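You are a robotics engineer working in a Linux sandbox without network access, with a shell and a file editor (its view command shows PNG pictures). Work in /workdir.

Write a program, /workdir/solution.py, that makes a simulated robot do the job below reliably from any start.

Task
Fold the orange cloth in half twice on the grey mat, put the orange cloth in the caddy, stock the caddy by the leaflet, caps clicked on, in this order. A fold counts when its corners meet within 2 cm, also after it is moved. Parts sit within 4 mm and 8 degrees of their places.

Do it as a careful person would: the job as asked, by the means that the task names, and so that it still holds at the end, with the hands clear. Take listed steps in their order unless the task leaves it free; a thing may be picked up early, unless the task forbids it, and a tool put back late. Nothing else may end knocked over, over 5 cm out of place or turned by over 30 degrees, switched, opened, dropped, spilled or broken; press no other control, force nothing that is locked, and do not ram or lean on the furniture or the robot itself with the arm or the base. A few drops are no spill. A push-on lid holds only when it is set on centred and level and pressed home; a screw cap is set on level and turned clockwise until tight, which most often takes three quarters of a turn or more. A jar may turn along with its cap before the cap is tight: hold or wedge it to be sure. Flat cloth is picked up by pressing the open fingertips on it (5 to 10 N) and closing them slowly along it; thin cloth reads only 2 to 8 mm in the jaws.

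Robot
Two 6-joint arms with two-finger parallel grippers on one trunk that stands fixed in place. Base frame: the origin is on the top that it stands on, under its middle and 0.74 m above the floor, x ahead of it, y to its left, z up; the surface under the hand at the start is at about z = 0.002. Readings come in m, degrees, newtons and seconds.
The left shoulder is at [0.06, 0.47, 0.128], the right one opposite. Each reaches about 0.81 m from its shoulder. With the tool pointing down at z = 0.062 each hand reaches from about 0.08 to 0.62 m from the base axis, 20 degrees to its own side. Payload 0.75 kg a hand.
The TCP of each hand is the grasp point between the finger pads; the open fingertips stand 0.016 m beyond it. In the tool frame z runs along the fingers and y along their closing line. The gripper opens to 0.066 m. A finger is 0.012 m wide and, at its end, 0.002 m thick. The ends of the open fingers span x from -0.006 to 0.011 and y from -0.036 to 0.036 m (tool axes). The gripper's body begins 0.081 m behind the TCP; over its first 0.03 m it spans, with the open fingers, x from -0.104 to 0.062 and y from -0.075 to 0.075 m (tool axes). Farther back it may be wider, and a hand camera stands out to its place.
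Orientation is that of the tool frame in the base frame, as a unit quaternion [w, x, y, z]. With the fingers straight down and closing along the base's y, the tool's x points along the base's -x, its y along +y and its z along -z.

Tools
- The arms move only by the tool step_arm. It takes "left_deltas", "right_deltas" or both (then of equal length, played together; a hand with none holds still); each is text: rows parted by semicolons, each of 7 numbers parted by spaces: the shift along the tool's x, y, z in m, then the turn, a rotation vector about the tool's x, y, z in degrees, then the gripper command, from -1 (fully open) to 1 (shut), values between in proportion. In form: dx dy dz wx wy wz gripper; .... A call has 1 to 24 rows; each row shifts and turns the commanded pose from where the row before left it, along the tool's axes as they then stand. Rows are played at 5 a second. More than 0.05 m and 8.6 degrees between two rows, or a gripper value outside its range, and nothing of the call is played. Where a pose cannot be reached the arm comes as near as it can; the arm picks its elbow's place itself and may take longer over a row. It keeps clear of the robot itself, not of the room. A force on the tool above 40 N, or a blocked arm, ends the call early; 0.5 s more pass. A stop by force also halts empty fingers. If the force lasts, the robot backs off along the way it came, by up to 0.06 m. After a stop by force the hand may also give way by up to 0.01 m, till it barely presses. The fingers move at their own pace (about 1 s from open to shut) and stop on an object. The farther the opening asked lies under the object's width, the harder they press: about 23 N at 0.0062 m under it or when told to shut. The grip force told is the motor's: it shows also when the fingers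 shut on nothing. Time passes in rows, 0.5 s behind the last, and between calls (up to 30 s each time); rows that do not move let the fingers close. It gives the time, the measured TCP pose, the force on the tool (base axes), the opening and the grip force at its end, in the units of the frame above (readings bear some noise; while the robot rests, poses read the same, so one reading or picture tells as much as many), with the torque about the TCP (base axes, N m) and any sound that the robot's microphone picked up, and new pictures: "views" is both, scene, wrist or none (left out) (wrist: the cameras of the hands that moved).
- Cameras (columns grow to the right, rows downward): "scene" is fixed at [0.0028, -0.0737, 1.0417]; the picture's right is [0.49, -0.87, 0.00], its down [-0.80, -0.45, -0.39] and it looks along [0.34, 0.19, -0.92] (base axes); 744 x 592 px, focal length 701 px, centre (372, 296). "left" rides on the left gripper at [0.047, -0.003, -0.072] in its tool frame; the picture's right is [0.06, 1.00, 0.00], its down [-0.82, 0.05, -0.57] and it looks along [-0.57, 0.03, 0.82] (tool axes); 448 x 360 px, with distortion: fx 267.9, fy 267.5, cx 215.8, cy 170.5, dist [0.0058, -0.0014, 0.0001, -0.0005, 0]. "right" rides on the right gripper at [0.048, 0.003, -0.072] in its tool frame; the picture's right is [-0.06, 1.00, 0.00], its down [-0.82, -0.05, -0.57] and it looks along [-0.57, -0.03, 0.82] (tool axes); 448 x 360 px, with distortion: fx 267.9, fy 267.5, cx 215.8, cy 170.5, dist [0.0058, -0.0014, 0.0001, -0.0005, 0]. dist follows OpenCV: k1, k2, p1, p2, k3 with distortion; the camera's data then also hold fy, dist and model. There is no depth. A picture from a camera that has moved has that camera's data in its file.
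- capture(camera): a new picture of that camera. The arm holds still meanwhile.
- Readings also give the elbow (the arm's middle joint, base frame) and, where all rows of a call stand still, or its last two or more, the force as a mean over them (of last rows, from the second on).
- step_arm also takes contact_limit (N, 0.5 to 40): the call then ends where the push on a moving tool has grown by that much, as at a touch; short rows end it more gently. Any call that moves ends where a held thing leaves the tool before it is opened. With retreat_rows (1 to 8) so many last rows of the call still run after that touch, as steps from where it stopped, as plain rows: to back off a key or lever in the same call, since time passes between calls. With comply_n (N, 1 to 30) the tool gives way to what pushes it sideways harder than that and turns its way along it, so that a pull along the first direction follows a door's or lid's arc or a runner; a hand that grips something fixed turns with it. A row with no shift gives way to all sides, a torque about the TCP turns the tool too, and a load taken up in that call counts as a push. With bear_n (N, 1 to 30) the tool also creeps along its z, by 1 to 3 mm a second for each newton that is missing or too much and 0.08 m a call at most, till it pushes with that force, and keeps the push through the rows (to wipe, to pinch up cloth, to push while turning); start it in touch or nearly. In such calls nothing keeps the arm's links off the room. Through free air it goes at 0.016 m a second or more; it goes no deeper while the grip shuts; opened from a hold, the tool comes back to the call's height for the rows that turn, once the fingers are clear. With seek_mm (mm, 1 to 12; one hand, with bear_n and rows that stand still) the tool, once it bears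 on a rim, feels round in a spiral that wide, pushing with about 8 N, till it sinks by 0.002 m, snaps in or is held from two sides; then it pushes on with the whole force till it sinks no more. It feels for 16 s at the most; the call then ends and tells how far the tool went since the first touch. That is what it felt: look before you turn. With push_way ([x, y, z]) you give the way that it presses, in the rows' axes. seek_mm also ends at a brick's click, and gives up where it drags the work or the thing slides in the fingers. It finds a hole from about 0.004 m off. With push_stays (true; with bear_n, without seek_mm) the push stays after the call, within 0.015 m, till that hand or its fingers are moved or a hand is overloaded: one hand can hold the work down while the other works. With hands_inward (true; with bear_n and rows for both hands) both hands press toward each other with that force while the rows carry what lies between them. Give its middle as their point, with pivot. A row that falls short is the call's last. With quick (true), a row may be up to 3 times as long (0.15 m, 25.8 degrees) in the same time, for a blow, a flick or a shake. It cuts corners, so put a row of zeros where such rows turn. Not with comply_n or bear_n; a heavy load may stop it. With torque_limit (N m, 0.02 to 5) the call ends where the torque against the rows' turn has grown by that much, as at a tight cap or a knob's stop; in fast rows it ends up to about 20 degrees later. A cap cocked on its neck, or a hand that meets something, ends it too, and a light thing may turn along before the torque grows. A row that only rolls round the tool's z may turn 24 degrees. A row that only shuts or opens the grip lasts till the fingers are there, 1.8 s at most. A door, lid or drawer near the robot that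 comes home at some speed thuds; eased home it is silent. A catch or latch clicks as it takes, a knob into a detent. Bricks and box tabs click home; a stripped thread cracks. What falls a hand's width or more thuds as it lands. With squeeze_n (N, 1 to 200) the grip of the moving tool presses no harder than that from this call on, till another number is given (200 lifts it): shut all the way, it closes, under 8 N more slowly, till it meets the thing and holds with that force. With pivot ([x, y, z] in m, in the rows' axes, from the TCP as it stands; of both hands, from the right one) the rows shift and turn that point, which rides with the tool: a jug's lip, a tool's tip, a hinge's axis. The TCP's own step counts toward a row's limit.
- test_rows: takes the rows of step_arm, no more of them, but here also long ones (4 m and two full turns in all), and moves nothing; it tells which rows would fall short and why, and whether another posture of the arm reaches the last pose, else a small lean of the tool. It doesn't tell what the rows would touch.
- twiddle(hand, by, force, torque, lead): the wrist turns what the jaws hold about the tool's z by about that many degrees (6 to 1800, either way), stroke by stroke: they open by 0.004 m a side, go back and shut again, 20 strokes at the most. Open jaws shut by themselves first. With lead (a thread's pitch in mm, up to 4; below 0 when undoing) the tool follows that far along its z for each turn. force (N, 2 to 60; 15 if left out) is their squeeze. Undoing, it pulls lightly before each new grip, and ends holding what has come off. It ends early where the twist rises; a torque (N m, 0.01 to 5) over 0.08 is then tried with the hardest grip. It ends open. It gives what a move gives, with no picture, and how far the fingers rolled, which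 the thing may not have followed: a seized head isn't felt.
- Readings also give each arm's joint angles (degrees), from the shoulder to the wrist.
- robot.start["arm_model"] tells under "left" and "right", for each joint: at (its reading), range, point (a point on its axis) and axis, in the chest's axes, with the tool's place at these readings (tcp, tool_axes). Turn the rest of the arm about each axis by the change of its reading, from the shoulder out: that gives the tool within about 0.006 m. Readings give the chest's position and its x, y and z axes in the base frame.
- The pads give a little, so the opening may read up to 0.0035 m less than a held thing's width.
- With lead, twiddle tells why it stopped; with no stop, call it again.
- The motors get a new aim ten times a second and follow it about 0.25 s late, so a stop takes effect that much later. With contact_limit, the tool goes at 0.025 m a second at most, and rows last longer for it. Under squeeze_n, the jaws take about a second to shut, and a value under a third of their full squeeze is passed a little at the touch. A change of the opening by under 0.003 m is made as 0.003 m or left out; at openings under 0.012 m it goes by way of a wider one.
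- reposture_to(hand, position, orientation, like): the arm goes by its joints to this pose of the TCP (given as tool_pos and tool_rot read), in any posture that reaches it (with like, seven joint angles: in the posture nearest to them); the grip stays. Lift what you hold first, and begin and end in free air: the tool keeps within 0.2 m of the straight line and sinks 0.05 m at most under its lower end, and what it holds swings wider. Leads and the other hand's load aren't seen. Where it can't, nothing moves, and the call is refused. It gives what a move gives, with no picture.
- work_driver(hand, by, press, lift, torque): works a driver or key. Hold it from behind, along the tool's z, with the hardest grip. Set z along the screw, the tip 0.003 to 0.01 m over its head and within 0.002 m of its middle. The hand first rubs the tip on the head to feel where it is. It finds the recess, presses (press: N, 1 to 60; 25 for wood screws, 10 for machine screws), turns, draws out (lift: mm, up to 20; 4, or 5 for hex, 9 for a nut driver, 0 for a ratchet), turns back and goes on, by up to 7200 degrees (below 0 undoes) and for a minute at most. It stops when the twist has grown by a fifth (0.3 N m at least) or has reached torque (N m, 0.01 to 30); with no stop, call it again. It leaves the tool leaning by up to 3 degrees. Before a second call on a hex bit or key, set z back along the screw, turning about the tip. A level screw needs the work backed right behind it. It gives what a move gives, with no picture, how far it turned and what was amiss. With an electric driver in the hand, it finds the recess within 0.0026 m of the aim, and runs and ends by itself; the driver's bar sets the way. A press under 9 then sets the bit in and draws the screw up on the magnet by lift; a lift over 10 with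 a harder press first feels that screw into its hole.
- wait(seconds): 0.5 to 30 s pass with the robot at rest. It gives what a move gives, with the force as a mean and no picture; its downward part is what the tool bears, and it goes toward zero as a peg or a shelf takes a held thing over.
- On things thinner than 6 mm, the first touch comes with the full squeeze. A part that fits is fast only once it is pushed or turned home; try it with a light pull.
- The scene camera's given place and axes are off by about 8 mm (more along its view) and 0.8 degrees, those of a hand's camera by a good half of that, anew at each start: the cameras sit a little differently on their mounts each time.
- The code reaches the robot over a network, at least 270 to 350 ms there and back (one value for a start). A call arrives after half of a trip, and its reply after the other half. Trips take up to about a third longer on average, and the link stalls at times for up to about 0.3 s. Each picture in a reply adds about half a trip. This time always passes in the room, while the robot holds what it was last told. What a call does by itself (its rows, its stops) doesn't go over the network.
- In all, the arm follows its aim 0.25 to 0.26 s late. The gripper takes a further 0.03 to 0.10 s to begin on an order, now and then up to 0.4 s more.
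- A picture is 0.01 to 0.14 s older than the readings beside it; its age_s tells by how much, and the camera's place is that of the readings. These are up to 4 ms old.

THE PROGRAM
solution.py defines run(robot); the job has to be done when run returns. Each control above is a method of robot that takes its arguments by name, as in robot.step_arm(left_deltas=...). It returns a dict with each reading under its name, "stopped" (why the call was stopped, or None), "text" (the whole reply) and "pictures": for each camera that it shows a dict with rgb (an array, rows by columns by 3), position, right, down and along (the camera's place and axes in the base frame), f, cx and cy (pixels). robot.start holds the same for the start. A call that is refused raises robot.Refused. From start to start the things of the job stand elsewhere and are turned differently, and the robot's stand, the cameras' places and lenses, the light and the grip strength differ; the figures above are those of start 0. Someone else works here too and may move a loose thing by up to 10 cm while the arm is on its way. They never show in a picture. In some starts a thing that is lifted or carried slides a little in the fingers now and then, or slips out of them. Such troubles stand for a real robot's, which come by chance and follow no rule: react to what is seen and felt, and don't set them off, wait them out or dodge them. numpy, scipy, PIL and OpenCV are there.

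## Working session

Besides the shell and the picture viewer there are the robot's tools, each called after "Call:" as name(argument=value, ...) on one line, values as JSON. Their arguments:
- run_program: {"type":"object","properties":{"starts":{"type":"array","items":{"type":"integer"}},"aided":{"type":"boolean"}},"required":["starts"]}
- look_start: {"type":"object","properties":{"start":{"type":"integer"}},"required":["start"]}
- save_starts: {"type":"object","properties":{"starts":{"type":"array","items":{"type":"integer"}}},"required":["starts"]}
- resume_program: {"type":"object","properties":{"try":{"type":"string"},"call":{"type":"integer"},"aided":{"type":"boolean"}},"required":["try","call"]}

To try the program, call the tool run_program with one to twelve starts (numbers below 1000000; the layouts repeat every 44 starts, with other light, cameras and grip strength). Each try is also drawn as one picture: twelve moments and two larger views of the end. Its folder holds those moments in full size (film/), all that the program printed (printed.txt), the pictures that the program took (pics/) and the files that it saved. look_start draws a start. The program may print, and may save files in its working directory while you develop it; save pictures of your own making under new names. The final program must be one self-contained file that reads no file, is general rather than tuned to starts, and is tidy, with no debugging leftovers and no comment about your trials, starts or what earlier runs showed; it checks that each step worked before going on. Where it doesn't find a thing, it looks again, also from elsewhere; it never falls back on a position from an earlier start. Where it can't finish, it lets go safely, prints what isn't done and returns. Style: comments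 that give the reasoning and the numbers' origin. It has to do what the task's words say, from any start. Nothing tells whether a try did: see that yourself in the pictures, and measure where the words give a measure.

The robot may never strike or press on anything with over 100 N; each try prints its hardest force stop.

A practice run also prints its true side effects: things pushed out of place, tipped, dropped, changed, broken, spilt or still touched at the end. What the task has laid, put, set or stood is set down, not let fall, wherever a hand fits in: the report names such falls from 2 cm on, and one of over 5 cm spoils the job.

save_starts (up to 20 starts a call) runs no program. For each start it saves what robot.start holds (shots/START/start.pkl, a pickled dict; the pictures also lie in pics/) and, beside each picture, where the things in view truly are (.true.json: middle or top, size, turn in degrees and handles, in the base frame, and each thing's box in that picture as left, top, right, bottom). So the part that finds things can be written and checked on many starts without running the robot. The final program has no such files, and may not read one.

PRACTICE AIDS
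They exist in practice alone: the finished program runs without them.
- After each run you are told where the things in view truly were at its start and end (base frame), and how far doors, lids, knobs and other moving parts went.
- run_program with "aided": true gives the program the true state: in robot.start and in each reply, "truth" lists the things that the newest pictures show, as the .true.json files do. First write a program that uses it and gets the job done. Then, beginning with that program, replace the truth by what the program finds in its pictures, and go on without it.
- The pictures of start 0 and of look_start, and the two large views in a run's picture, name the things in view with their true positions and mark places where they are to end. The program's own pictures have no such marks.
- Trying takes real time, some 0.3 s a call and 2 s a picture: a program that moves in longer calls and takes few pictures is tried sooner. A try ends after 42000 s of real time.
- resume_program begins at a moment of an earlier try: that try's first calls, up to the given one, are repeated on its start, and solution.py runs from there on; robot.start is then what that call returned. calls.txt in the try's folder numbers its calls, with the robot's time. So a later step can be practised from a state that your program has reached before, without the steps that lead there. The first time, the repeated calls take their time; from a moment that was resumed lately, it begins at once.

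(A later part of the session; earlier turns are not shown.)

View /tmp/s329.png

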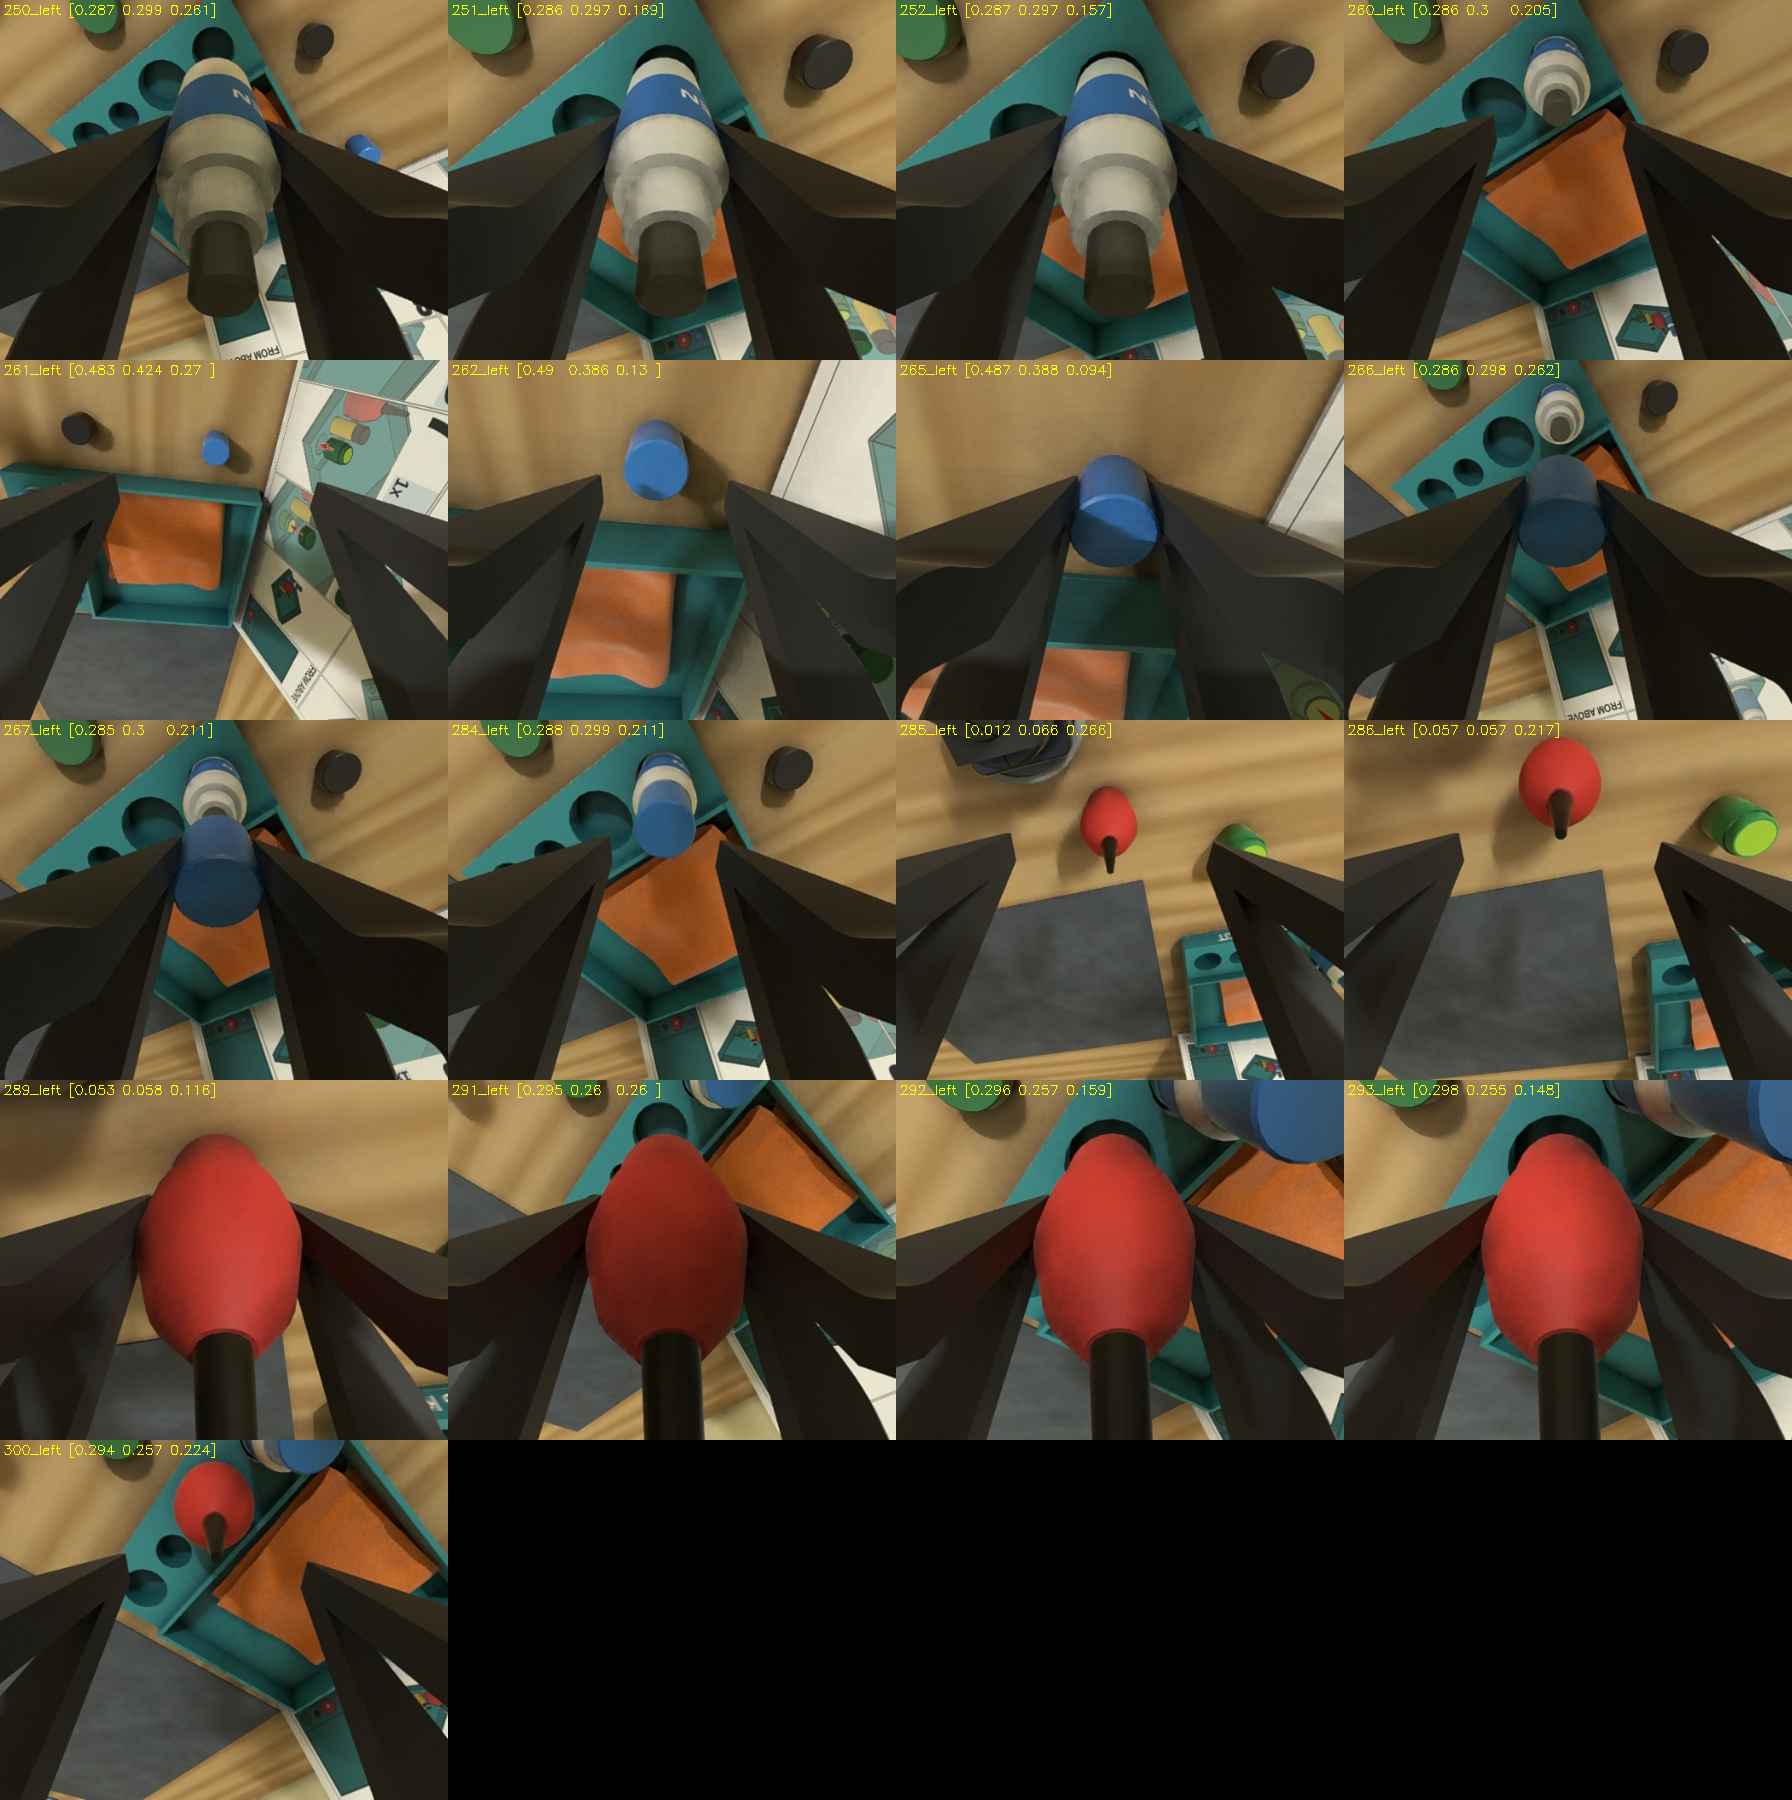

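```bash
cd /workdir && cat dev/u.py; cat dev/x66.py; grep -n "def caddy_in_place" -A22 src/*.py | cut -d- -f3- ; grep -n "^CLOSE\|^STANDING\|^SOCKET\|^LEAFLET" -A1 src/*.py | cut -c1-220; sed -n 1,45p src/h_stock.py; sed -n 1,140p src/e_find.py
```

```text
"""u.py run [upto] : the sheets of an unaided final run, from its pictures"""
import sys,glob,json,pickle;sys.path.insert(0,'/workdir/dev')
from lib import *
import lib
lib.dbg=lambda *a:None
S0=pickle.load(open('/workdir/runs/184_start190/log.pkl','rb'))[0][1] if not glob.glob('/workdir/dev/mount.pkl') else None
if S0:
    M={}
    for s in SHOULDER:
        p,R=read_pose(S0,s);P=S0['pictures'][s];M[s]=(R.T@(P['position']-p),R.T@np.array([P['right'],P['down'],P['along']]).T)
    pickle.dump(M,open('/workdir/dev/mount.pkl','wb'))
M=pickle.load(open('/workdir/dev/mount.pkl','rb'))
def view(f,side,world):
    j=json.load(open(f));A=np.array([j['right'],j['down'],j['along']]).T;R=Rotation.from_matrix(A@M[side][1].T);p=j['position']-R.as_matrix()@M[side][0]
    return View({'pictures':{side:{**j,'rgb':cv2.imread(f[:-5]+'.png')[...,::-1]}},side+'_opening':.066,side+'_tool_pos':p,side+'_tool_rot':np.roll(R.as_quat(),1)},side,world)
def setup(run):
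    P=sorted((int(f.split('/')[-1].split('_')[0]),f.split('_')[-1][:-5],f) for f in glob.glob('/workdir/runs/%s/pics/*.json'%run));P=[x for x in P if x[0] and x[1]!='scene']
    world=World();views=[view(f,s,world) for n,s,f in P[:12]]
    for s in SHOULDER:world.learn_cast([v for v in views if v.side==s])
    world.adjust(views,('fingers',),WIDE);find_mat(world,views);find_caddy(world,[v for v in views if v.side=='left']);world.adjust(views,('mat','caddy'),WIDE,keep=False)
    views+=[view(f,s,world) for n,s,f in P[12:] if n<=35];world.adjust(views,('mat','caddy'),WIDE)
    room=Room(world);note_parts(room,[v for v in views if v.side=='left'][:6],list(PARTS))
    return P,world,room
def sheets(P,world,upto):
    G=[]
    for n,s,f in P:
        j=json.load(open(f))
        if 35<n<=upto and s=='right' and j['position'][2]>.27:
            if G and n-G[-1][-1][0]<=2:G[-1].append((n,f))
            else:G.append([(n,f)])
    for g in G:
        vs=[view(f,'right',world) for n,f in g];world.adjust(vs,('mat','caddy'),CLOSE);sh=Sheet.seen_in(vs,work_place(world))
        if sh:yield g[0][0],sh
if __name__=='__main__':
    P,world,room=setup(sys.argv[1])
    for n,sh in sheets(P,world,int(sys.argv[2])):
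        s,g=sh.shape(0 if sh.area>.7 else FOLD_WAY);t=sh.taut().shape(0)
        print(n,'%.3f'%sh.area,(s*1e3).round().astype(int).tolist(),(g*1e3).round().astype(int).tolist(),'fur',sh.furrows(),(np.r_[t[0]-.283,t[1]]*1e3).round().astype(int).tolist() if sh.area>.9 else '',is_flat(sh,0),is_strip(sh),is_packet(sh),(sh.middle[:2]*1e3).round())
def main(robot):
    arms = Arms(robot, World());room=Room(arms.world);views = survey(arms)
    find_loose(arms, room, [view for view in views if view.side == HAND][:len(SURVEY)])
    travel(arms, {"right": PARKED["right"]})
    for name, *place in LEAFLET:stock(arms, room, name, place)
src/b_view.py:453:def caddy_in_place(world, views, spans=WIDE[2:]):
    """Fit the caddy near its last place; it is there if most of the edges in view bear that out."""
    saved = world.copy()
    world.adjust(views, ("caddy", "mat"), spans)
    met, shown = world.support(views, "caddy").sum(0)
    dbg("caddy", difference(world.pose("caddy"), moved(saved[3]["caddy"], saved[0][SLOTS["caddy"]]))[[0, 1, 5]].round(1), world.support(views, "caddy").tolist())  #DBG
    if met >= max(8, 0.45 * shown):
        return True
    world.restore(saved, views)
    return False


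def settle_heading(world, views, things, rough, quarters):
    """Fit the first of the things at each of so many quarter turns, as its rough outline is nearly
    square. The fit that most edges bear out is kept, if its last kind of edges shows at all."""
    if rough is None:
        return False
    saved, tries = world.copy(), []
    for quarter in range(quarters):
        world.put(things[0], rough[0], rough[1], rough[2] + 90 * quarter)
        world.adjust(views, things, WIDE, keep=False)
        met = world.support(views, things[0])[:, 0]
        tries.append((met[0] + 2 * met[-1], met[-1], world.copy()))
src/b_view.py:13:SOCKETS = np.array([[x, -0.094, 0.024] for x in (-0.07025, -0.01925, 0.02875, 0.07075)])
src/b_view.py:14:SOCKET_RADII = (0.0165, 0.0215, 0.013, 0.0175)
src/b_view.py:15:SOCKET_DEPTH = 0.02
src/b_view.py-16-
--
src/b_view.py:450:CLOSE = (8, 5, 3, 3)
src/b_view.py-451-
--
src/e_find.py:181:STANDING = np.r_[15, 15, 0.3, 0.01, 0.01, 0.01]
src/e_find.py-182-LYING = np.r_[2, 15, 15, 15, 2, 0.01]
--
src/h_stock.py:7:LEAFLET = (("bottle", 0, None, 0), ("blue cap", 0, "bottle", 0.072), ("blower", 1, None, 0),
src/h_stock.py-8-           ("tube", 2, None, 0), ("black cap", 2, "tube", 0.068),
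# ---------------------------------------------------------------------------------------------
# Stocking the caddy
# ---------------------------------------------------------------------------------------------

HAND = "left"       # the parts and the caddy stand on its side
# The leaflet's steps after the cloth: (part, socket, what it goes on, its foot's height on that).
LEAFLET = (("bottle", 0, None, 0), ("blue cap", 0, "bottle", 0.072), ("blower", 1, None, 0),
           ("tube", 2, None, 0), ("black cap", 2, "tube", 0.068),
           ("pot", 3, None, 0), ("lid", 3, "pot", 0.036))
PADS = np.array([0.0, 0.0, 0.009])    # where the pads meet a part, in the tool frame


class Mishap(Exception):
    """The hand has lost its part or has met something."""


def left_view(arms, room, load=None):
    """The hand's picture, with a note of where parts cover it. The load's pose is brought up to date."""
    view = arms.view(HAND)
    view.covered = covers(view, room, room.feet)
    if load:
        load.follow(view)
        view.covered |= load.part.cover(view, load.pose(view.tool))
    view.covered = grow(view.covered, 3)
    return view


def left_views(arms, room, poses, load=None):
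    views = []
    for pose in poses:
        travel(arms, {HAND: drawn_in(HAND, pose)}, look=True)
        views.append(left_view(arms, room, load))
    return views


def note_parts(room, views, names):
    """Find these parts anew, the striking ones first."""
    for name in names:
        room.feet.pop(name, None)
    for name in (name for name in PARTS if name in names):
        foot = find_part(room, name, views)
        if foot is not None:
            room.feet[name] = foot


# ---------------------------------------------------------------------------------------------
# Finding the parts
# ---------------------------------------------------------------------------------------------


class Part:
    """A turned part. Its frame has the origin in the middle of its foot and z along its axis.

    profile: (height, radius) in mm, measured in side views, as far up as it has its own colour.
    grip: the height of the fingertips (mm) that hold it, and the squeeze (N).
    posts: (radius, height) in mm of the cylinders that enclose it.
    colour: the mask of its pixels in a view. contrast: an image that falls at its outline.
    marks: rings of a telling colour as (height, radius, degrees that they face up, colour).
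    tuft: the colour of what sticks out of its top and frays the outline there, if anything does.
    """

    def __init__(self, profile, posts, grip, colour, contrast, marks, tuft=None):
        self.profile, self.posts = np.array(profile) * 1e-3, np.array(posts) * 1e-3
        self.colour, self.contrast, self.marks, self.tuft = colour, contrast, marks, tuft
        self.radius, self.height = self.posts.max(0)
        self.grip, self.squeeze = grip[0] * 1e-3, grip[1]
        self.middle, self.is_cap = self.profile[:, 0].max() / 2, len(profile) == 2
        self.points = np.array([toward(a) * r + UP * z for z, r in self.profile for a in range(0, 360, 12)])
        self.ring = np.arange(len(self.points)) // 30
        self.rings = len(profile) - bool(tuft)

    def outline(self, view, pose):
        """Points along the outline as the view has it, with their tangents and outward ways."""
        points = pose[0] + self.points @ pose[1].T
        pixels = view.pixels(points)
        hull = cv2.convexHull(pixels.astype(np.float32), returnPoints=False).ravel()
        at, along = [np.zeros((0, 3))], [np.zeros((0, 3))]
        for a, b in zip(hull, np.roll(hull, -1)):
            lower, upper = sorted(self.ring[[a, b]])
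            if upper - lower <= 1 and upper < self.rings:    # other sides of the hull bridge a hollow
                count = int(min(norm(pixels[b] - pixels[a]) / 4, 40)) + 1
                at.append(points[a] + np.outer((np.arange(count) + 0.5) / count, points[b] - points[a]))
                along.append(np.tile(unit(points[b] - points[a]), (count, 1)))
        at, along = np.vstack(at), np.vstack(along)
        return at, along, at - points.mean(0)

    def cover(self, view, pose):
        """The pixels that the part may take up."""
        mask = np.zeros(view.shape, np.uint8)
        for radius, height in self.posts:
            rims = np.array([toward(a) * radius + UP * z for z in (0, height) for a in range(0, 360, 30)])
            rims = pose[0] + rims @ pose[1].T
            if view.depth(rims).min() > 0.02:
                cv2.fillConvexPoly(mask, cv2.convexHull(np.round(view.pixels(rims)).astype(np.int32)), 1)
        return mask > 0

    def skin(self, view, pose):
        """Points 3 pixels apart on the side that shows. They lie a mm out, so as to take in the outline."""
        profile = np.vstack([self.profile, [self.profile[-1, 0], 0]])
        lengths = np.r_[0, np.cumsum(norm(np.diff(profile, axis=0)))]
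        rings = zip(*(np.interp(np.arange(0, lengths[-1], 0.001), lengths, column) for column in profile.T))
        round_it = np.array([toward(a) for a in range(0, 360, 4)])
        points = pose[0] + np.vstack([round_it * (radius + 0.001) + UP * z for z, radius in rings]) @ pose[1].T
        points = points[np.argsort(view.depth(points))]
        return points[np.unique(np.round(view.pixels(points) / 3), axis=0, return_index=True)[1]]

    def fit(self, views, pose, spread, free, contrast=None, spans=(16, 12, 8, 5, 3, 3)):
        """Fit the pose to the outline. spread: how far it may be off along and about its own axes."""
        start, images = pose, [(contrast or self.contrast)(view) for view in views]
        axes = np.kron(np.eye(2), pose[1])
        for span in spans:
            H = axes / np.square(spread) @ axes.T
            g = H @ difference(pose, start)
            for view, image, unhidden in zip(views, images, free):
                at, along, outward = self.outline(view, pose)
                i, found, normal = view.find_edges(at, along, outward, image, span, 0.15, unhidden)
                slopes = view.slopes(at[i], normal)
                J = np.hstack([slopes * 1e-3, np.radians(np.cross(at[i] - pose[0], slopes))])
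                miss = ((view.pixels(at[i]) - found) * normal).sum(1)
                weights = 1 / (max(1.0, span / 3) ** 2 + miss ** 2)
                H += J.T @ (J * weights[:, None])
                g += J.T @ (weights * miss)
            pose = moved(pose, -np.linalg.solve(H, g))
        return pose

    def likeness(self, views, pose, free, benefit=0.0):
        """Two shares: how well the part's colour fills its outline and ends there, and its marks show.

        benefit is the share given to a mark that no view shows.
        """
        hits, seen = np.zeros((2, 1 + len(self.marks)))
        round_it = np.array([toward(a) for a in range(0, 360, 20)]) @ pose[1].T
        for view, unhidden in zip(views, free):
            at, _, outward = self.outline(view, pose)
            inside, edge, mask = view.pixels(at - outward * 0.3), view.pixels(at), self.colour(view)
            outside = edge + unit(edge - inside) * np.maximum(4, norm(edge - inside) * 0.8)[:, None]
            shown = sample(unhidden, inside, 0, False) & sample(unhidden, outside, 0, False)
            hits[0] += np.sum(shown * (1.0 * sample(mask, inside, 0) - sample(mask, outside, 0))) / max(len(at), 1)
            seen[0] += shown.sum() / max(len(at), 1)
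            for k, (z, radius, rise, colour) in enumerate(self.marks, 1):
                points = pose[0] + (pose[1][:, 2] * z + round_it * radius) * 1e-3
                facing = unit(round_it + pose[1][:, 2] * np.tan(np.radians(rise)))
                # What is seen at a grazing angle blurs with its neighbours, and counts for less.
                shown = np.clip(3 * (unit(view.at - points) * facing).sum(1) - 0.6, 0, 1)
                shown *= sample(unhidden, view.pixels(points), 0, False)
                hits[k] += np.mean(shown * sample(colour(view), view.pixels(points), 0))
                seen[k] += shown.mean()
        return max(hits[0] / (seen[0] + 0.05), 0), ((hits + 0.05 * benefit) / (seen + 0.05))[1:].min()

    def sharpness(self, views, pose, free):
        """The share of the outline that lies on an edge, to about a pixel."""
        met, shown = 0, 5
        for view, unhidden in zip(views, free):
            at, along, outward = self.outline(view, pose)
            i, found, normal = view.find_edges(at, along, outward, self.contrast(view), 3, 0.1, unhidden)
            met += np.exp(-((view.pixels(at[i]) - found) * normal).sum(1) ** 2 / 1.5).sum()
            shown += sample(unhidden, view.pixels(at), 0, False).sum()
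        return met / shown

    def tufted(self, views, pose):
        """The share of the views that show the tuft at the top."""
        top = (pose[0] + pose[1][:, 2] * self.height)[None]
        return np.mean([sample(grow(self.tuft(view), 2), view.pixels(top), 0) for view in views])

    def on_head(self, views, foot):
        """Whether it stands upside down. A cap's hollow is then darker than its rim by 0.35 or more
        in the logarithm, where a closed top or a side is even to 0.25."""
        def ring(view, radius):
            points = [foot + UP * self.height + toward(a) * radius for a in range(0, 360, 15)]
            return sample(view.light, view.pixels(np.array(points)))

        return self.is_cap and np.median([np.maximum(ring(view, self.radius - 0.001), ring(view, self.radius - 0.0017))
                                          - ring(view, 0.55 * self.radius) for view in views]) > 0.3


def is_red(view):
    return (view.red > 0.8) & (view.red > -1.5 * view.blue)


def is_yellow(view):
    return (view.blue < -0.85) & (view.red > 0.05) & (view.red < 0.15 - 0.28 * view.blue)


def is_green(view):
    return (view.red < -0.05) & (view.blue < -0.2 + 0.15 * view.red) & ~view.teal()
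```

```bash
cd /workdir && sed -n 1,400p src/b_view.py | grep -v "#DBG" | cut -c1-170
```

```text
# ---------------------------------------------------------------------------------------------
# Pictures, and the calibration of the arms from them
# ---------------------------------------------------------------------------------------------

# Sizes of the mat and the caddy, measured in pictures. The caddy's own frame has x along the
# row of sockets, from the first to the last of the leaflet, and y from them toward the tray.
MAT_HALF = np.array([0.21, 0.19])
MAT_TOP = 0.002
BLOCK = (np.array([-0.1, -0.125, 0.0]), np.array([0.1, -0.063, 0.024]))
TRAY = (np.array([-0.1, -0.063, 0.0]), np.array([0.1, 0.125, 0.034]))
TRAY_MIDDLE = np.array([0.0, 0.031, 0.004])
TRAY_HALF = np.array([0.096, 0.09])
SOCKETS = np.array([[x, -0.094, 0.024] for x in (-0.07025, -0.01925, 0.02875, 0.07075)])
SOCKET_RADII = (0.0165, 0.0215, 0.013, 0.0175)
SOCKET_DEPTH = 0.02

# Colours are told by ln(red / green) and ln(blue / green), which shade hardly changes. Each
# camera's cast is taken out by bringing the wooden top to these values.
WOOD = np.array([0.25, -0.48])


class Edges:
    """Points on a thing's edges, with the edge's direction and the normals of both its faces."""

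    def __init__(self, rows):
        self.at, self.along, self.first, self.second = (np.array(c, float) for c in zip(*rows))


def box_edges(low, high, spacing=0.009):
    rows, axes = [], np.eye(3)
    for a, i, j in itertools.product(range(3), (0, 1), (0, 1)):
        b, c = (a + 1) % 3, (a + 2) % 3
        count = max(1, int((high[a] - low[a]) / spacing))
        for t in (np.arange(count) + 0.5) / count:
            p = np.empty(3)
            p[a], p[b], p[c] = low[a] + (high[a] - low[a]) * t, (low, high)[i][b], (low, high)[j][c]
            rows.append((p, axes[a], axes[b] * (2 * i - 1), axes[c] * (2 * j - 1)))
    return rows


MAT_EDGES = Edges(r for r in box_edges(np.r_[-MAT_HALF, 0], np.r_[MAT_HALF, MAT_TOP])
                  if r[0][2] == MAT_TOP)
CADDY_EDGES = Edges(r for r in box_edges(*BLOCK) + box_edges(*TRAY) if r[0][1] != TRAY[0][1])
RIM_EDGES = Edges((centre + radius * toward(a), toward(a + 90), -toward(a), -toward(a))
                  for centre, radius in zip(SOCKETS, SOCKET_RADII) for a in range(0, 360, 15))


def finger_lines(opening, sign):
    """The corners of a fingertip and the directions of the two long edges that outline the finger
    in its hand's camera (tool frame; triangulated from pictures at several openings)."""
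    near, far = (np.array([x, sign * opening / 2, TIP[2]]) for x in (0.0074, -0.0028))
    return near, far, np.array([0.18, sign * 0.511, -1]), np.array([-0.363, sign * 0.101, -1])


def finger_edges(opening):
    rows = []
    for sign in (-1, 1):
        near, far, outer, inner = finger_lines(opening, sign)
        for start, way, steps, out in ((near, outer, np.linspace(0.002, 0.03, 14), [1, 0, 0]),
                                       (far, inner, np.linspace(0.003, 0.055, 20), [0, -sign, 0]),
                                       (near, far - near, np.linspace(0.2, 0.8, 6), [0, -sign, 0])):
            rows += [(start + way * t, unit(way), out, out) for t in steps]
    return Edges(rows)


def read_pose(reply, side):
    turn = Rotation.from_quat(np.roll(reply[side + "_tool_rot"], -1))
    return np.array(reply[side + "_tool_pos"], float), turn.as_matrix()


def sample(image, pixels, order=1, outside=None):
    mode = {"mode": "nearest"} if outside is None else {"cval": outside}
    return ndimage.map_coordinates(image, [pixels[..., 1], pixels[..., 0]], order=order, **mode)


def blobs(mask, least):
    """The connected parts of a mask with at least so many pixels, the largest first."""
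    count, labels, stats, _ = cv2.connectedComponentsWithStats(mask.astype(np.uint8))
    order = sorted(range(1, count), key=lambda k: -stats[k, cv2.CC_STAT_AREA])
    return [labels == k for k in order if stats[k, cv2.CC_STAT_AREA] >= least]


def grow(mask, pixels):
    """The mask widened by so many pixels, or narrowed for a negative number."""
    disc = cv2.getStructuringElement(cv2.MORPH_ELLIPSE, (2 * abs(pixels) + 1,) * 2)
    return (cv2.dilate if pixels > 0 else cv2.erode)(mask.astype(np.uint8), disc) > 0


class View:
    """A hand camera's picture with the best estimate of where it was taken."""

    def __init__(self, reply, side, world):
        picture = reply["pictures"][side]
        self.side, self.world, self.rgb = side, world, picture["rgb"]
        self.shape = self.rgb.shape[:2]
        self.opening = reply[side + "_opening"]
        p, R = read_pose(reply, side)
        self.joints = inverse(side, p, R)
        axes = np.array([picture["right"], picture["down"], picture["along"]]).T
        self.given_mount = R.T @ (picture["position"] - p), R.T @ axes
        self.given_focal = np.array([picture["f"], picture.get("fy", picture["f"])])
        self.centre = np.array([picture["cx"], picture["cy"]]) - 0.5
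        self.radial = picture.get("dist", [0.0])[0]
        self.play = np.zeros(6)     # what the arm's model misses in this one posture
        self.covered = np.zeros(self.shape, bool)   # by parts, which hide the caddy's edges
        self.smooth = cv2.GaussianBlur(self.rgb.astype(np.float32), (0, 0), 0.7) + 4
        world.mounts.setdefault(side, self.given_mount)
        self.balance()
        self.place()

    def balance(self):
        cast = self.world.casts.get(self.side, np.zeros(2))
        image = self.smooth * np.exp([-cast[0], 0, -cast[1]]).astype(np.float32)
        red, green, blue = np.moveaxis(image, 2, 0)
        level = image.mean(axis=2)
        self.light = np.log(level)
        self.red, self.blue = np.log(red / green), np.log(blue / green)
        # Differences instead of ratios keep a blurred edge in its place.
        self.tealness, self.warmth = (green - red) / level, (red - blue) / level
        wood = (np.abs(self.red - WOOD[0]) < 0.12) & (np.abs(self.blue - WOOD[1]) < 0.15)
        self.table_light = np.median(self.light[wood] if wood.mean() > 0.02 else self.light)

    def place(self):
        """Take up the newest calibration."""
        self.tool = self.world.tool_pose(self.side, self.joints, self.play)
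        self.at, self.axes = self.world.camera_pose(self.side, self.tool)
        self.focal = self.given_focal * (1 + self.world.arm(self.side)[FOCAL] / 100)
        mask = np.zeros(self.shape, np.uint8)
        for sign in (-1, 1):
            near, far, outer, inner = finger_lines(self.opening, sign)
            # The last two corners take in the bulge at the finger's root.
            corners = [near, far, far + inner * 0.085, near + outer * 0.055,
                       near + outer * 0.046 + [0.005, 0, 0], near + outer * 0.046 + [0.005, sign * 0.05, 0],
                       near + outer * 0.07 + [-0.03, sign * 0.05, 0]]
            outline = self.pixels(self.from_tool(np.array(corners)))
            cv2.fillConvexPoly(mask, cv2.convexHull(np.round(outline).astype(np.int32)), 1)
        self.free = ~grow(mask, 3)

    def from_tool(self, points):
        return self.tool[0] + points @ self.tool[1].T

    def for_arm(self, point):
        """Where the arm has to aim, from about this posture, to meet a point seen here."""
        p, R = self.world.tool_pose(self.side, self.joints)
        return p + R @ ((point - self.tool[0]) @ self.tool[1])

    def depth(self, points):
        return (points - self.at) @ self.axes[:, 2]

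    def pixels(self, points):
        local = (points - self.at) @ self.axes
        flat = local[..., :2] / np.maximum(local[..., 2:], 0.005)
        bulge = 1 + self.radial * np.minimum((flat ** 2).sum(-1, keepdims=True), 2)
        return flat * bulge * self.focal + self.centre

    def rays(self, pixels):
        flat = (np.asarray(pixels, float) - self.centre) / self.focal
        flat = flat / (1 + self.radial * (flat ** 2).sum(-1, keepdims=True))
        return np.concatenate([flat, np.ones_like(flat[..., :1])], axis=-1) @ self.axes.T

    def on_plane(self, pixels, z):
        rays = self.rays(pixels)
        return self.at + rays * (z - self.at[2]) / np.minimum(rays[..., 2:], -1e-3)

    def sees(self, points):
        return (sample(self.free, self.pixels(points), 0, False) > 0) & (self.depth(points) > 0.02)

    def find_edges(self, points, along, outward, image, span, least, free=None):
        """Search across predicted edges for where the image falls most steeply going outward.

        Gives the indices of the points with such a fall, its pixels and the pixel normals.
        """
        start = self.pixels(points)
        tangent = unit(self.pixels(points + along * 1e-3) - start)
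        normal = tangent[:, ::-1] * [1, -1]
        normal *= np.sign(((self.pixels(points + outward * 1e-3) - start) * normal).sum(1))[:, None]
        steps = np.arange(-span - 2, span + 2.1, 0.5)
        line = start[:, None] + steps[None, :, None] * normal[:, None]
        profile = np.mean([sample(image, line + k * tangent[:, None]) for k in (-1.5, 0, 1.5)], 0)
        steps, fall = steps[2:-2], profile[:, :-4] - profile[:, 4:]
        fall = fall * sample(self.free if free is None else free, line[:, 2:-2], 0, False)
        peak = np.argmax(fall * (1 - 0.3 * np.abs(steps) / span), 1).clip(1, len(steps) - 2)
        before, top, after = (fall[np.arange(len(points)), peak + k] for k in (-1, 0, 1))
        shift = 0.25 * (before - after) / np.minimum(before - 2 * top + after, -1e-6)
        found = start + (steps[peak] + shift.clip(-0.5, 0.5))[:, None] * normal
        good = np.flatnonzero((top > least) & (before > 0) & (after > 0) & (self.depth(points) > 0.02))
        return good, found[good], normal[good]

    def slopes(self, points, normals):
        """How far the points' pixels move along the normals for a m of their own motion."""
        local = (points - self.at) @ self.axes
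        scaled = normals * self.focal / local[:, 2:]
        along = -(scaled * local[:, :2]).sum(1, keepdims=True) / local[:, 2:]
        return np.hstack([scaled, along]) @ self.axes.T

    def relief(self):
        """Where the picture has edges. Strong ones are capped, so that light and background matter little."""
        slopes = np.dstack([cv2.Sobel(np.log(self.smooth), -1, *way) / 8 for way in ((1, 0), (0, 1))])
        return cv2.GaussianBlur(np.minimum(norm(slopes), 0.15), (0, 0), 1.2)

    def teal(self):
        return (self.red < -0.3) & (self.blue > -0.42) & (self.blue < 0.1 - 0.1 * self.red)

    def grey(self):
        return (np.abs(self.red) < 0.15) & (np.abs(self.blue) < 0.25)

    def orange(self):
        return (self.red > 0.2 - 0.36 * self.blue) & (self.blue < -0.2) & (self.red < -1.5 * self.blue)


def moved(pose, change):
    """A pose shifted by change[:3] (mm) and turned by change[3:] about its own origin."""
    return pose[0] + change[:3] * 1e-3, rot(change[3:]) @ pose[1]


def difference(pose, other):
    return np.r_[(pose[0] - other[0]) * 1e3, rotvec(pose[1] @ other[1].T)]


# What is unknown about an arm, with its likely size (mm, degrees, degrees per N m, per cent).
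# The tool is some mm and 2 to 6 degrees off its reading and the camera about 5 mm and 0.4 degrees
# off its given mount; these terms explain that to about 1 mm and 0.15 degrees, the PLAY.
ZEROS, SAG, STAND, MOUNT, FOCAL = slice(0, 6), slice(6, 12), slice(12, 18), slice(18, 24), 24
ARM_SPREAD = np.r_[1.5, 1, 1.2, 2.5, 2.5, 2, 0.01, 0.04, 0.4, 0.7, 0.7, 2,
                   6, 3, 3, 0.25, 0.25, 0.01, 4, 4, 4, 0.25, 0.25, 0.25, 0.5]
PLAY = np.r_[0.8, 0.8, 0.8, 0.15, 0.15, 0.15]
# The caddy may rest with one end on the mat, hence its leeway in height and tilt.
THING_SPREAD = {"mat": np.r_[30, 30, 0.05, 0.01, 0.01, 6], "caddy": np.r_[30, 30, 0.6, 0.15, 0.15, 8]}
NUDGE = np.r_[3, 3, 0.05, 0.01, 0.01, 1.5]     # it slides easily, so every fit allows for this much
SLOTS = {"left": slice(0, 25), "right": slice(25, 50), "mat": slice(50, 56), "caddy": slice(56, 62)}


class World:
    """One least-squares estimate of both arms' errors and of the mat's and caddy's poses."""

    def __init__(self):
        self.state, self.prior = np.zeros(62), np.zeros(62)
        self.cov = np.diag(np.r_[ARM_SPREAD, ARM_SPREAD, THING_SPREAD["mat"], THING_SPREAD["caddy"]] ** 2)
        self.rough, self.mounts, self.casts = {}, {}, {}

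    def arm(self, side):
        return self.state[SLOTS[side]]

    def pose(self, thing):
        return moved(self.rough[thing], self.state[SLOTS[thing]])

    def point(self, thing, own):
        p, R = self.pose(thing)
        return p + np.asarray(own) @ R.T

    def own(self, thing, points):
        p, R = self.pose(thing)
        return (points - p) @ R

    def put(self, thing, x, y, yaw):
        """Start afresh from a rough pose of the thing."""
        slot = SLOTS[thing]
        self.rough[thing] = np.array([x, y, 0.0]), rot_z(yaw)
        self.state[slot] = self.prior[slot] = 0
        self.cov[slot, :] = self.cov[:, slot] = 0
        self.cov[slot, slot] = np.diag(THING_SPREAD[thing] ** 2)

    def tool_pose(self, side, joints, play=np.zeros(6), errors=None):
        """Where the tool truly is at these joint readings."""
        e = self.arm(side) if errors is None else errors
        p, R, _, _ = forward(side, joints + e[ZEROS] + e[SAG] * gravity_torque(side, joints))
        origin, tilt = moved((SHOULDER[side], np.eye(3)), e[STAND])
        return moved((origin + tilt @ (p - SHOULDER[side]), tilt @ R), play)

    def joints_for(self, side, pose):
        """The joint readings at which the tool truly has this pose."""
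        e = self.arm(side)
        origin, tilt = moved((SHOULDER[side], np.eye(3)), e[STAND])
        joints = inverse(side, SHOULDER[side] + tilt.T @ (pose[0] - origin), tilt.T @ pose[1]) - e[ZEROS]
        return joints - e[SAG] * gravity_torque(side, joints)

    def camera_pose(self, side, tool, errors=None):
        e = self.arm(side) if errors is None else errors
        p, R = moved(self.mounts[side], e[MOUNT])
        return tool[0] + tool[1] @ p, tool[1] @ R

    def learn_cast(self, views):
        """The commonest warm colour in a camera's pictures of the table is the wood's."""
        side = views[0].side
        old = self.casts.get(side, np.zeros(2))
        warm = np.concatenate([np.stack([v.red, v.blue], -1)[v.free & (v.light > 4)][::5] for v in views])
        counts, reds, blues = np.histogram2d(*(warm + old).T, (np.arange(0.1, 0.48, 0.01),
                                                               np.arange(-0.72, -0.27, 0.01)))
        i, j = np.unravel_index(ndimage.gaussian_filter(counts, 3).argmax(), counts.shape)
        self.casts[side] = np.array([reds[i], blues[j]]) - WOOD
        for view in views:
            view.balance()

    def sightings(self, view, thing, span):
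        """Edge points of a thing in a view: a list of (points, their pixels, pixel normals, how many were sought)."""
        if thing == "fingers":
            e = finger_edges(view.opening)
            points, R = view.from_tool(e.at), view.tool[1]
            i, found, normal = view.find_edges(points, e.along @ R.T, e.first @ R.T, -view.light, span,
                                               0.25, np.ones(view.shape, bool))
            return [(points[i], found, normal, len(points))]
        p, R = self.pose(thing)
        plans = {"mat": [(MAT_EDGES, -view.warmth, span, 0.15)],
                 "caddy": [(CADDY_EDGES, view.tealness, span, 0.15), (RIM_EDGES, view.light, min(span, 8), 0.12)]}
        result = []
        for e, image, reach, least in plans[thing]:
            points, along, first, second = p + e.at @ R.T, e.along @ R.T, e.first @ R.T, e.second @ R.T
            keep = view.sees(points) & ~sample(view.covered, view.pixels(points), 0)
            if e is CADDY_EDGES:    # only its outline: there one face is seen and the other is not
                sight = view.at - points
                keep &= ((sight * first).sum(1) > 0) != ((sight * second).sum(1) > 0)
            outward = (first + second) * ([1, 1, 0] if e is MAT_EDGES else 1)
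            i, found, normal = view.find_edges(points[keep], along[keep], outward[keep], image, reach, least,
                                               view.free & ~view.covered)
            inside, outside = found - 2.5 * normal, found + 2.5 * normal
            if e is MAT_EDGES:
                fits = (sample(view.warmth, inside) < 0.3) & (sample(view.tealness, inside) < 0.2)
                fits &= sample(view.red, outside) < 0.45
            else:
                fits = sample(view.tealness, outside if e is RIM_EDGES else inside) > 0.2
            result.append((points[keep][i][fits], found[fits], normal[fits], keep.sum()))
        return result

    def adjust(self, views, things, spans, keep=True):
        """Fit the estimate to the things' edges in these views, searching ever closer (pixels).

        With keep the result becomes the prior knowledge, so a view should be kept only once.
        """
        cov = self.cov.copy()
        cov[SLOTS["caddy"], SLOTS["caddy"]] += np.diag(NUDGE ** 2)
        weight = np.linalg.inv(cov)
        for span in spans:
            normal, gradient, plays = weight.copy(), weight @ (self.state - self.prior), []
            for view in views:
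                view.place()
                H, g = self.equations(view, things, span)
                own = np.linalg.inv(H[-6:, -6:] + np.diag(PLAY ** -2.0))
                pull = g[-6:] + view.play / PLAY ** 2
                normal += H[:-6, :-6] - H[:-6, -6:] @ own @ H[-6:, :-6]
                gradient += g[:-6] - H[:-6, -6:] @ own @ pull
                plays.append((own @ pull, own @ H[-6:, :-6]))
            step = -np.linalg.solve(normal, gradient)
            self.state += step
            for view, (alone, coupled) in zip(views, plays):
                view.play = view.play - alone - coupled @ step
        if keep:
            self.prior, self.cov = self.state.copy(), np.linalg.inv(normal)
        for view in views:
            view.place()

    def equations(self, view, things, span):
        """Normal equations of one view in the state and, last, the view's own play."""
        side, size, camera = view.side, len(self.state) + 6, (view.at, view.axes)
        motion = np.zeros((6, size))    # of the camera, for each unknown
        for k, change in enumerate(np.eye(FOCAL + 1)[:FOCAL] * 1e-3):
            errors = self.arm(side) + change
            tool = self.tool_pose(side, view.joints, view.play, errors)
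            motion[:, SLOTS[side].start + k] = difference(self.camera_pose(side, tool, errors), camera) * 1e3
        for k, change in enumerate(np.eye(6) * 1e-3):
            motion[:, k - 6] = difference(self.camera_pose(side, moved(view.tool, change)), camera) * 1e3
        on_mount = np.zeros(size, bool)
        on_mount[SLOTS[side]][MOUNT] = True

        def rigid(slopes, arms):
            return np.hstack([slopes * 1e-3, np.radians(np.cross(arms, slopes))])

        H, g = np.zeros((size, size)), np.zeros(size)
        for thing in things:
            for points, found, normal, _ in self.sightings(view, thing, span):
                shown, slopes = view.pixels(points), view.slopes(points, normal)
                J = -rigid(slopes, points - view.at) @ motion
                if thing == "fingers":
                    J *= on_mount
                else:
                    J[:, SLOTS[thing]] = rigid(slopes, points - self.pose(thing)[0])
                J[:, SLOTS[side].start + FOCAL] = ((shown - view.centre) * normal).sum(1) / 100
                miss = ((shown - found) * normal).sum(1)
                # Neighbouring points share their errors, so each counts as good to 1 pixel only.
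                scale = max(1.0, span / 5)
                weights = 1 / (scale ** 2 + (miss * 1.5) ** 2)
                H += J.T @ (J * weights[:, None])
                g += J.T @ (weights * miss)
        return H, g

    def support(self, views, thing):
        """For each kind of the thing's edges: how many points lie within a pixel of the estimate, of how many."""
        return np.sum([[(np.sum(np.abs(((view.pixels(points) - found) * normal).sum(1)) < 1), sought)
                        for points, found, normal, sought in self.sightings(view, thing, 4)] for view in views], 0)

    def copy(self):
        return [part.copy() for part in (self.state, self.prior, self.cov, self.rough)]

    def restore(self, saved, views=()):
        self.state, self.prior, self.cov, self.rough = (part.copy() for part in saved)
        for view in views:
            view.play = np.zeros(6)
            view.place()


class Map:
```

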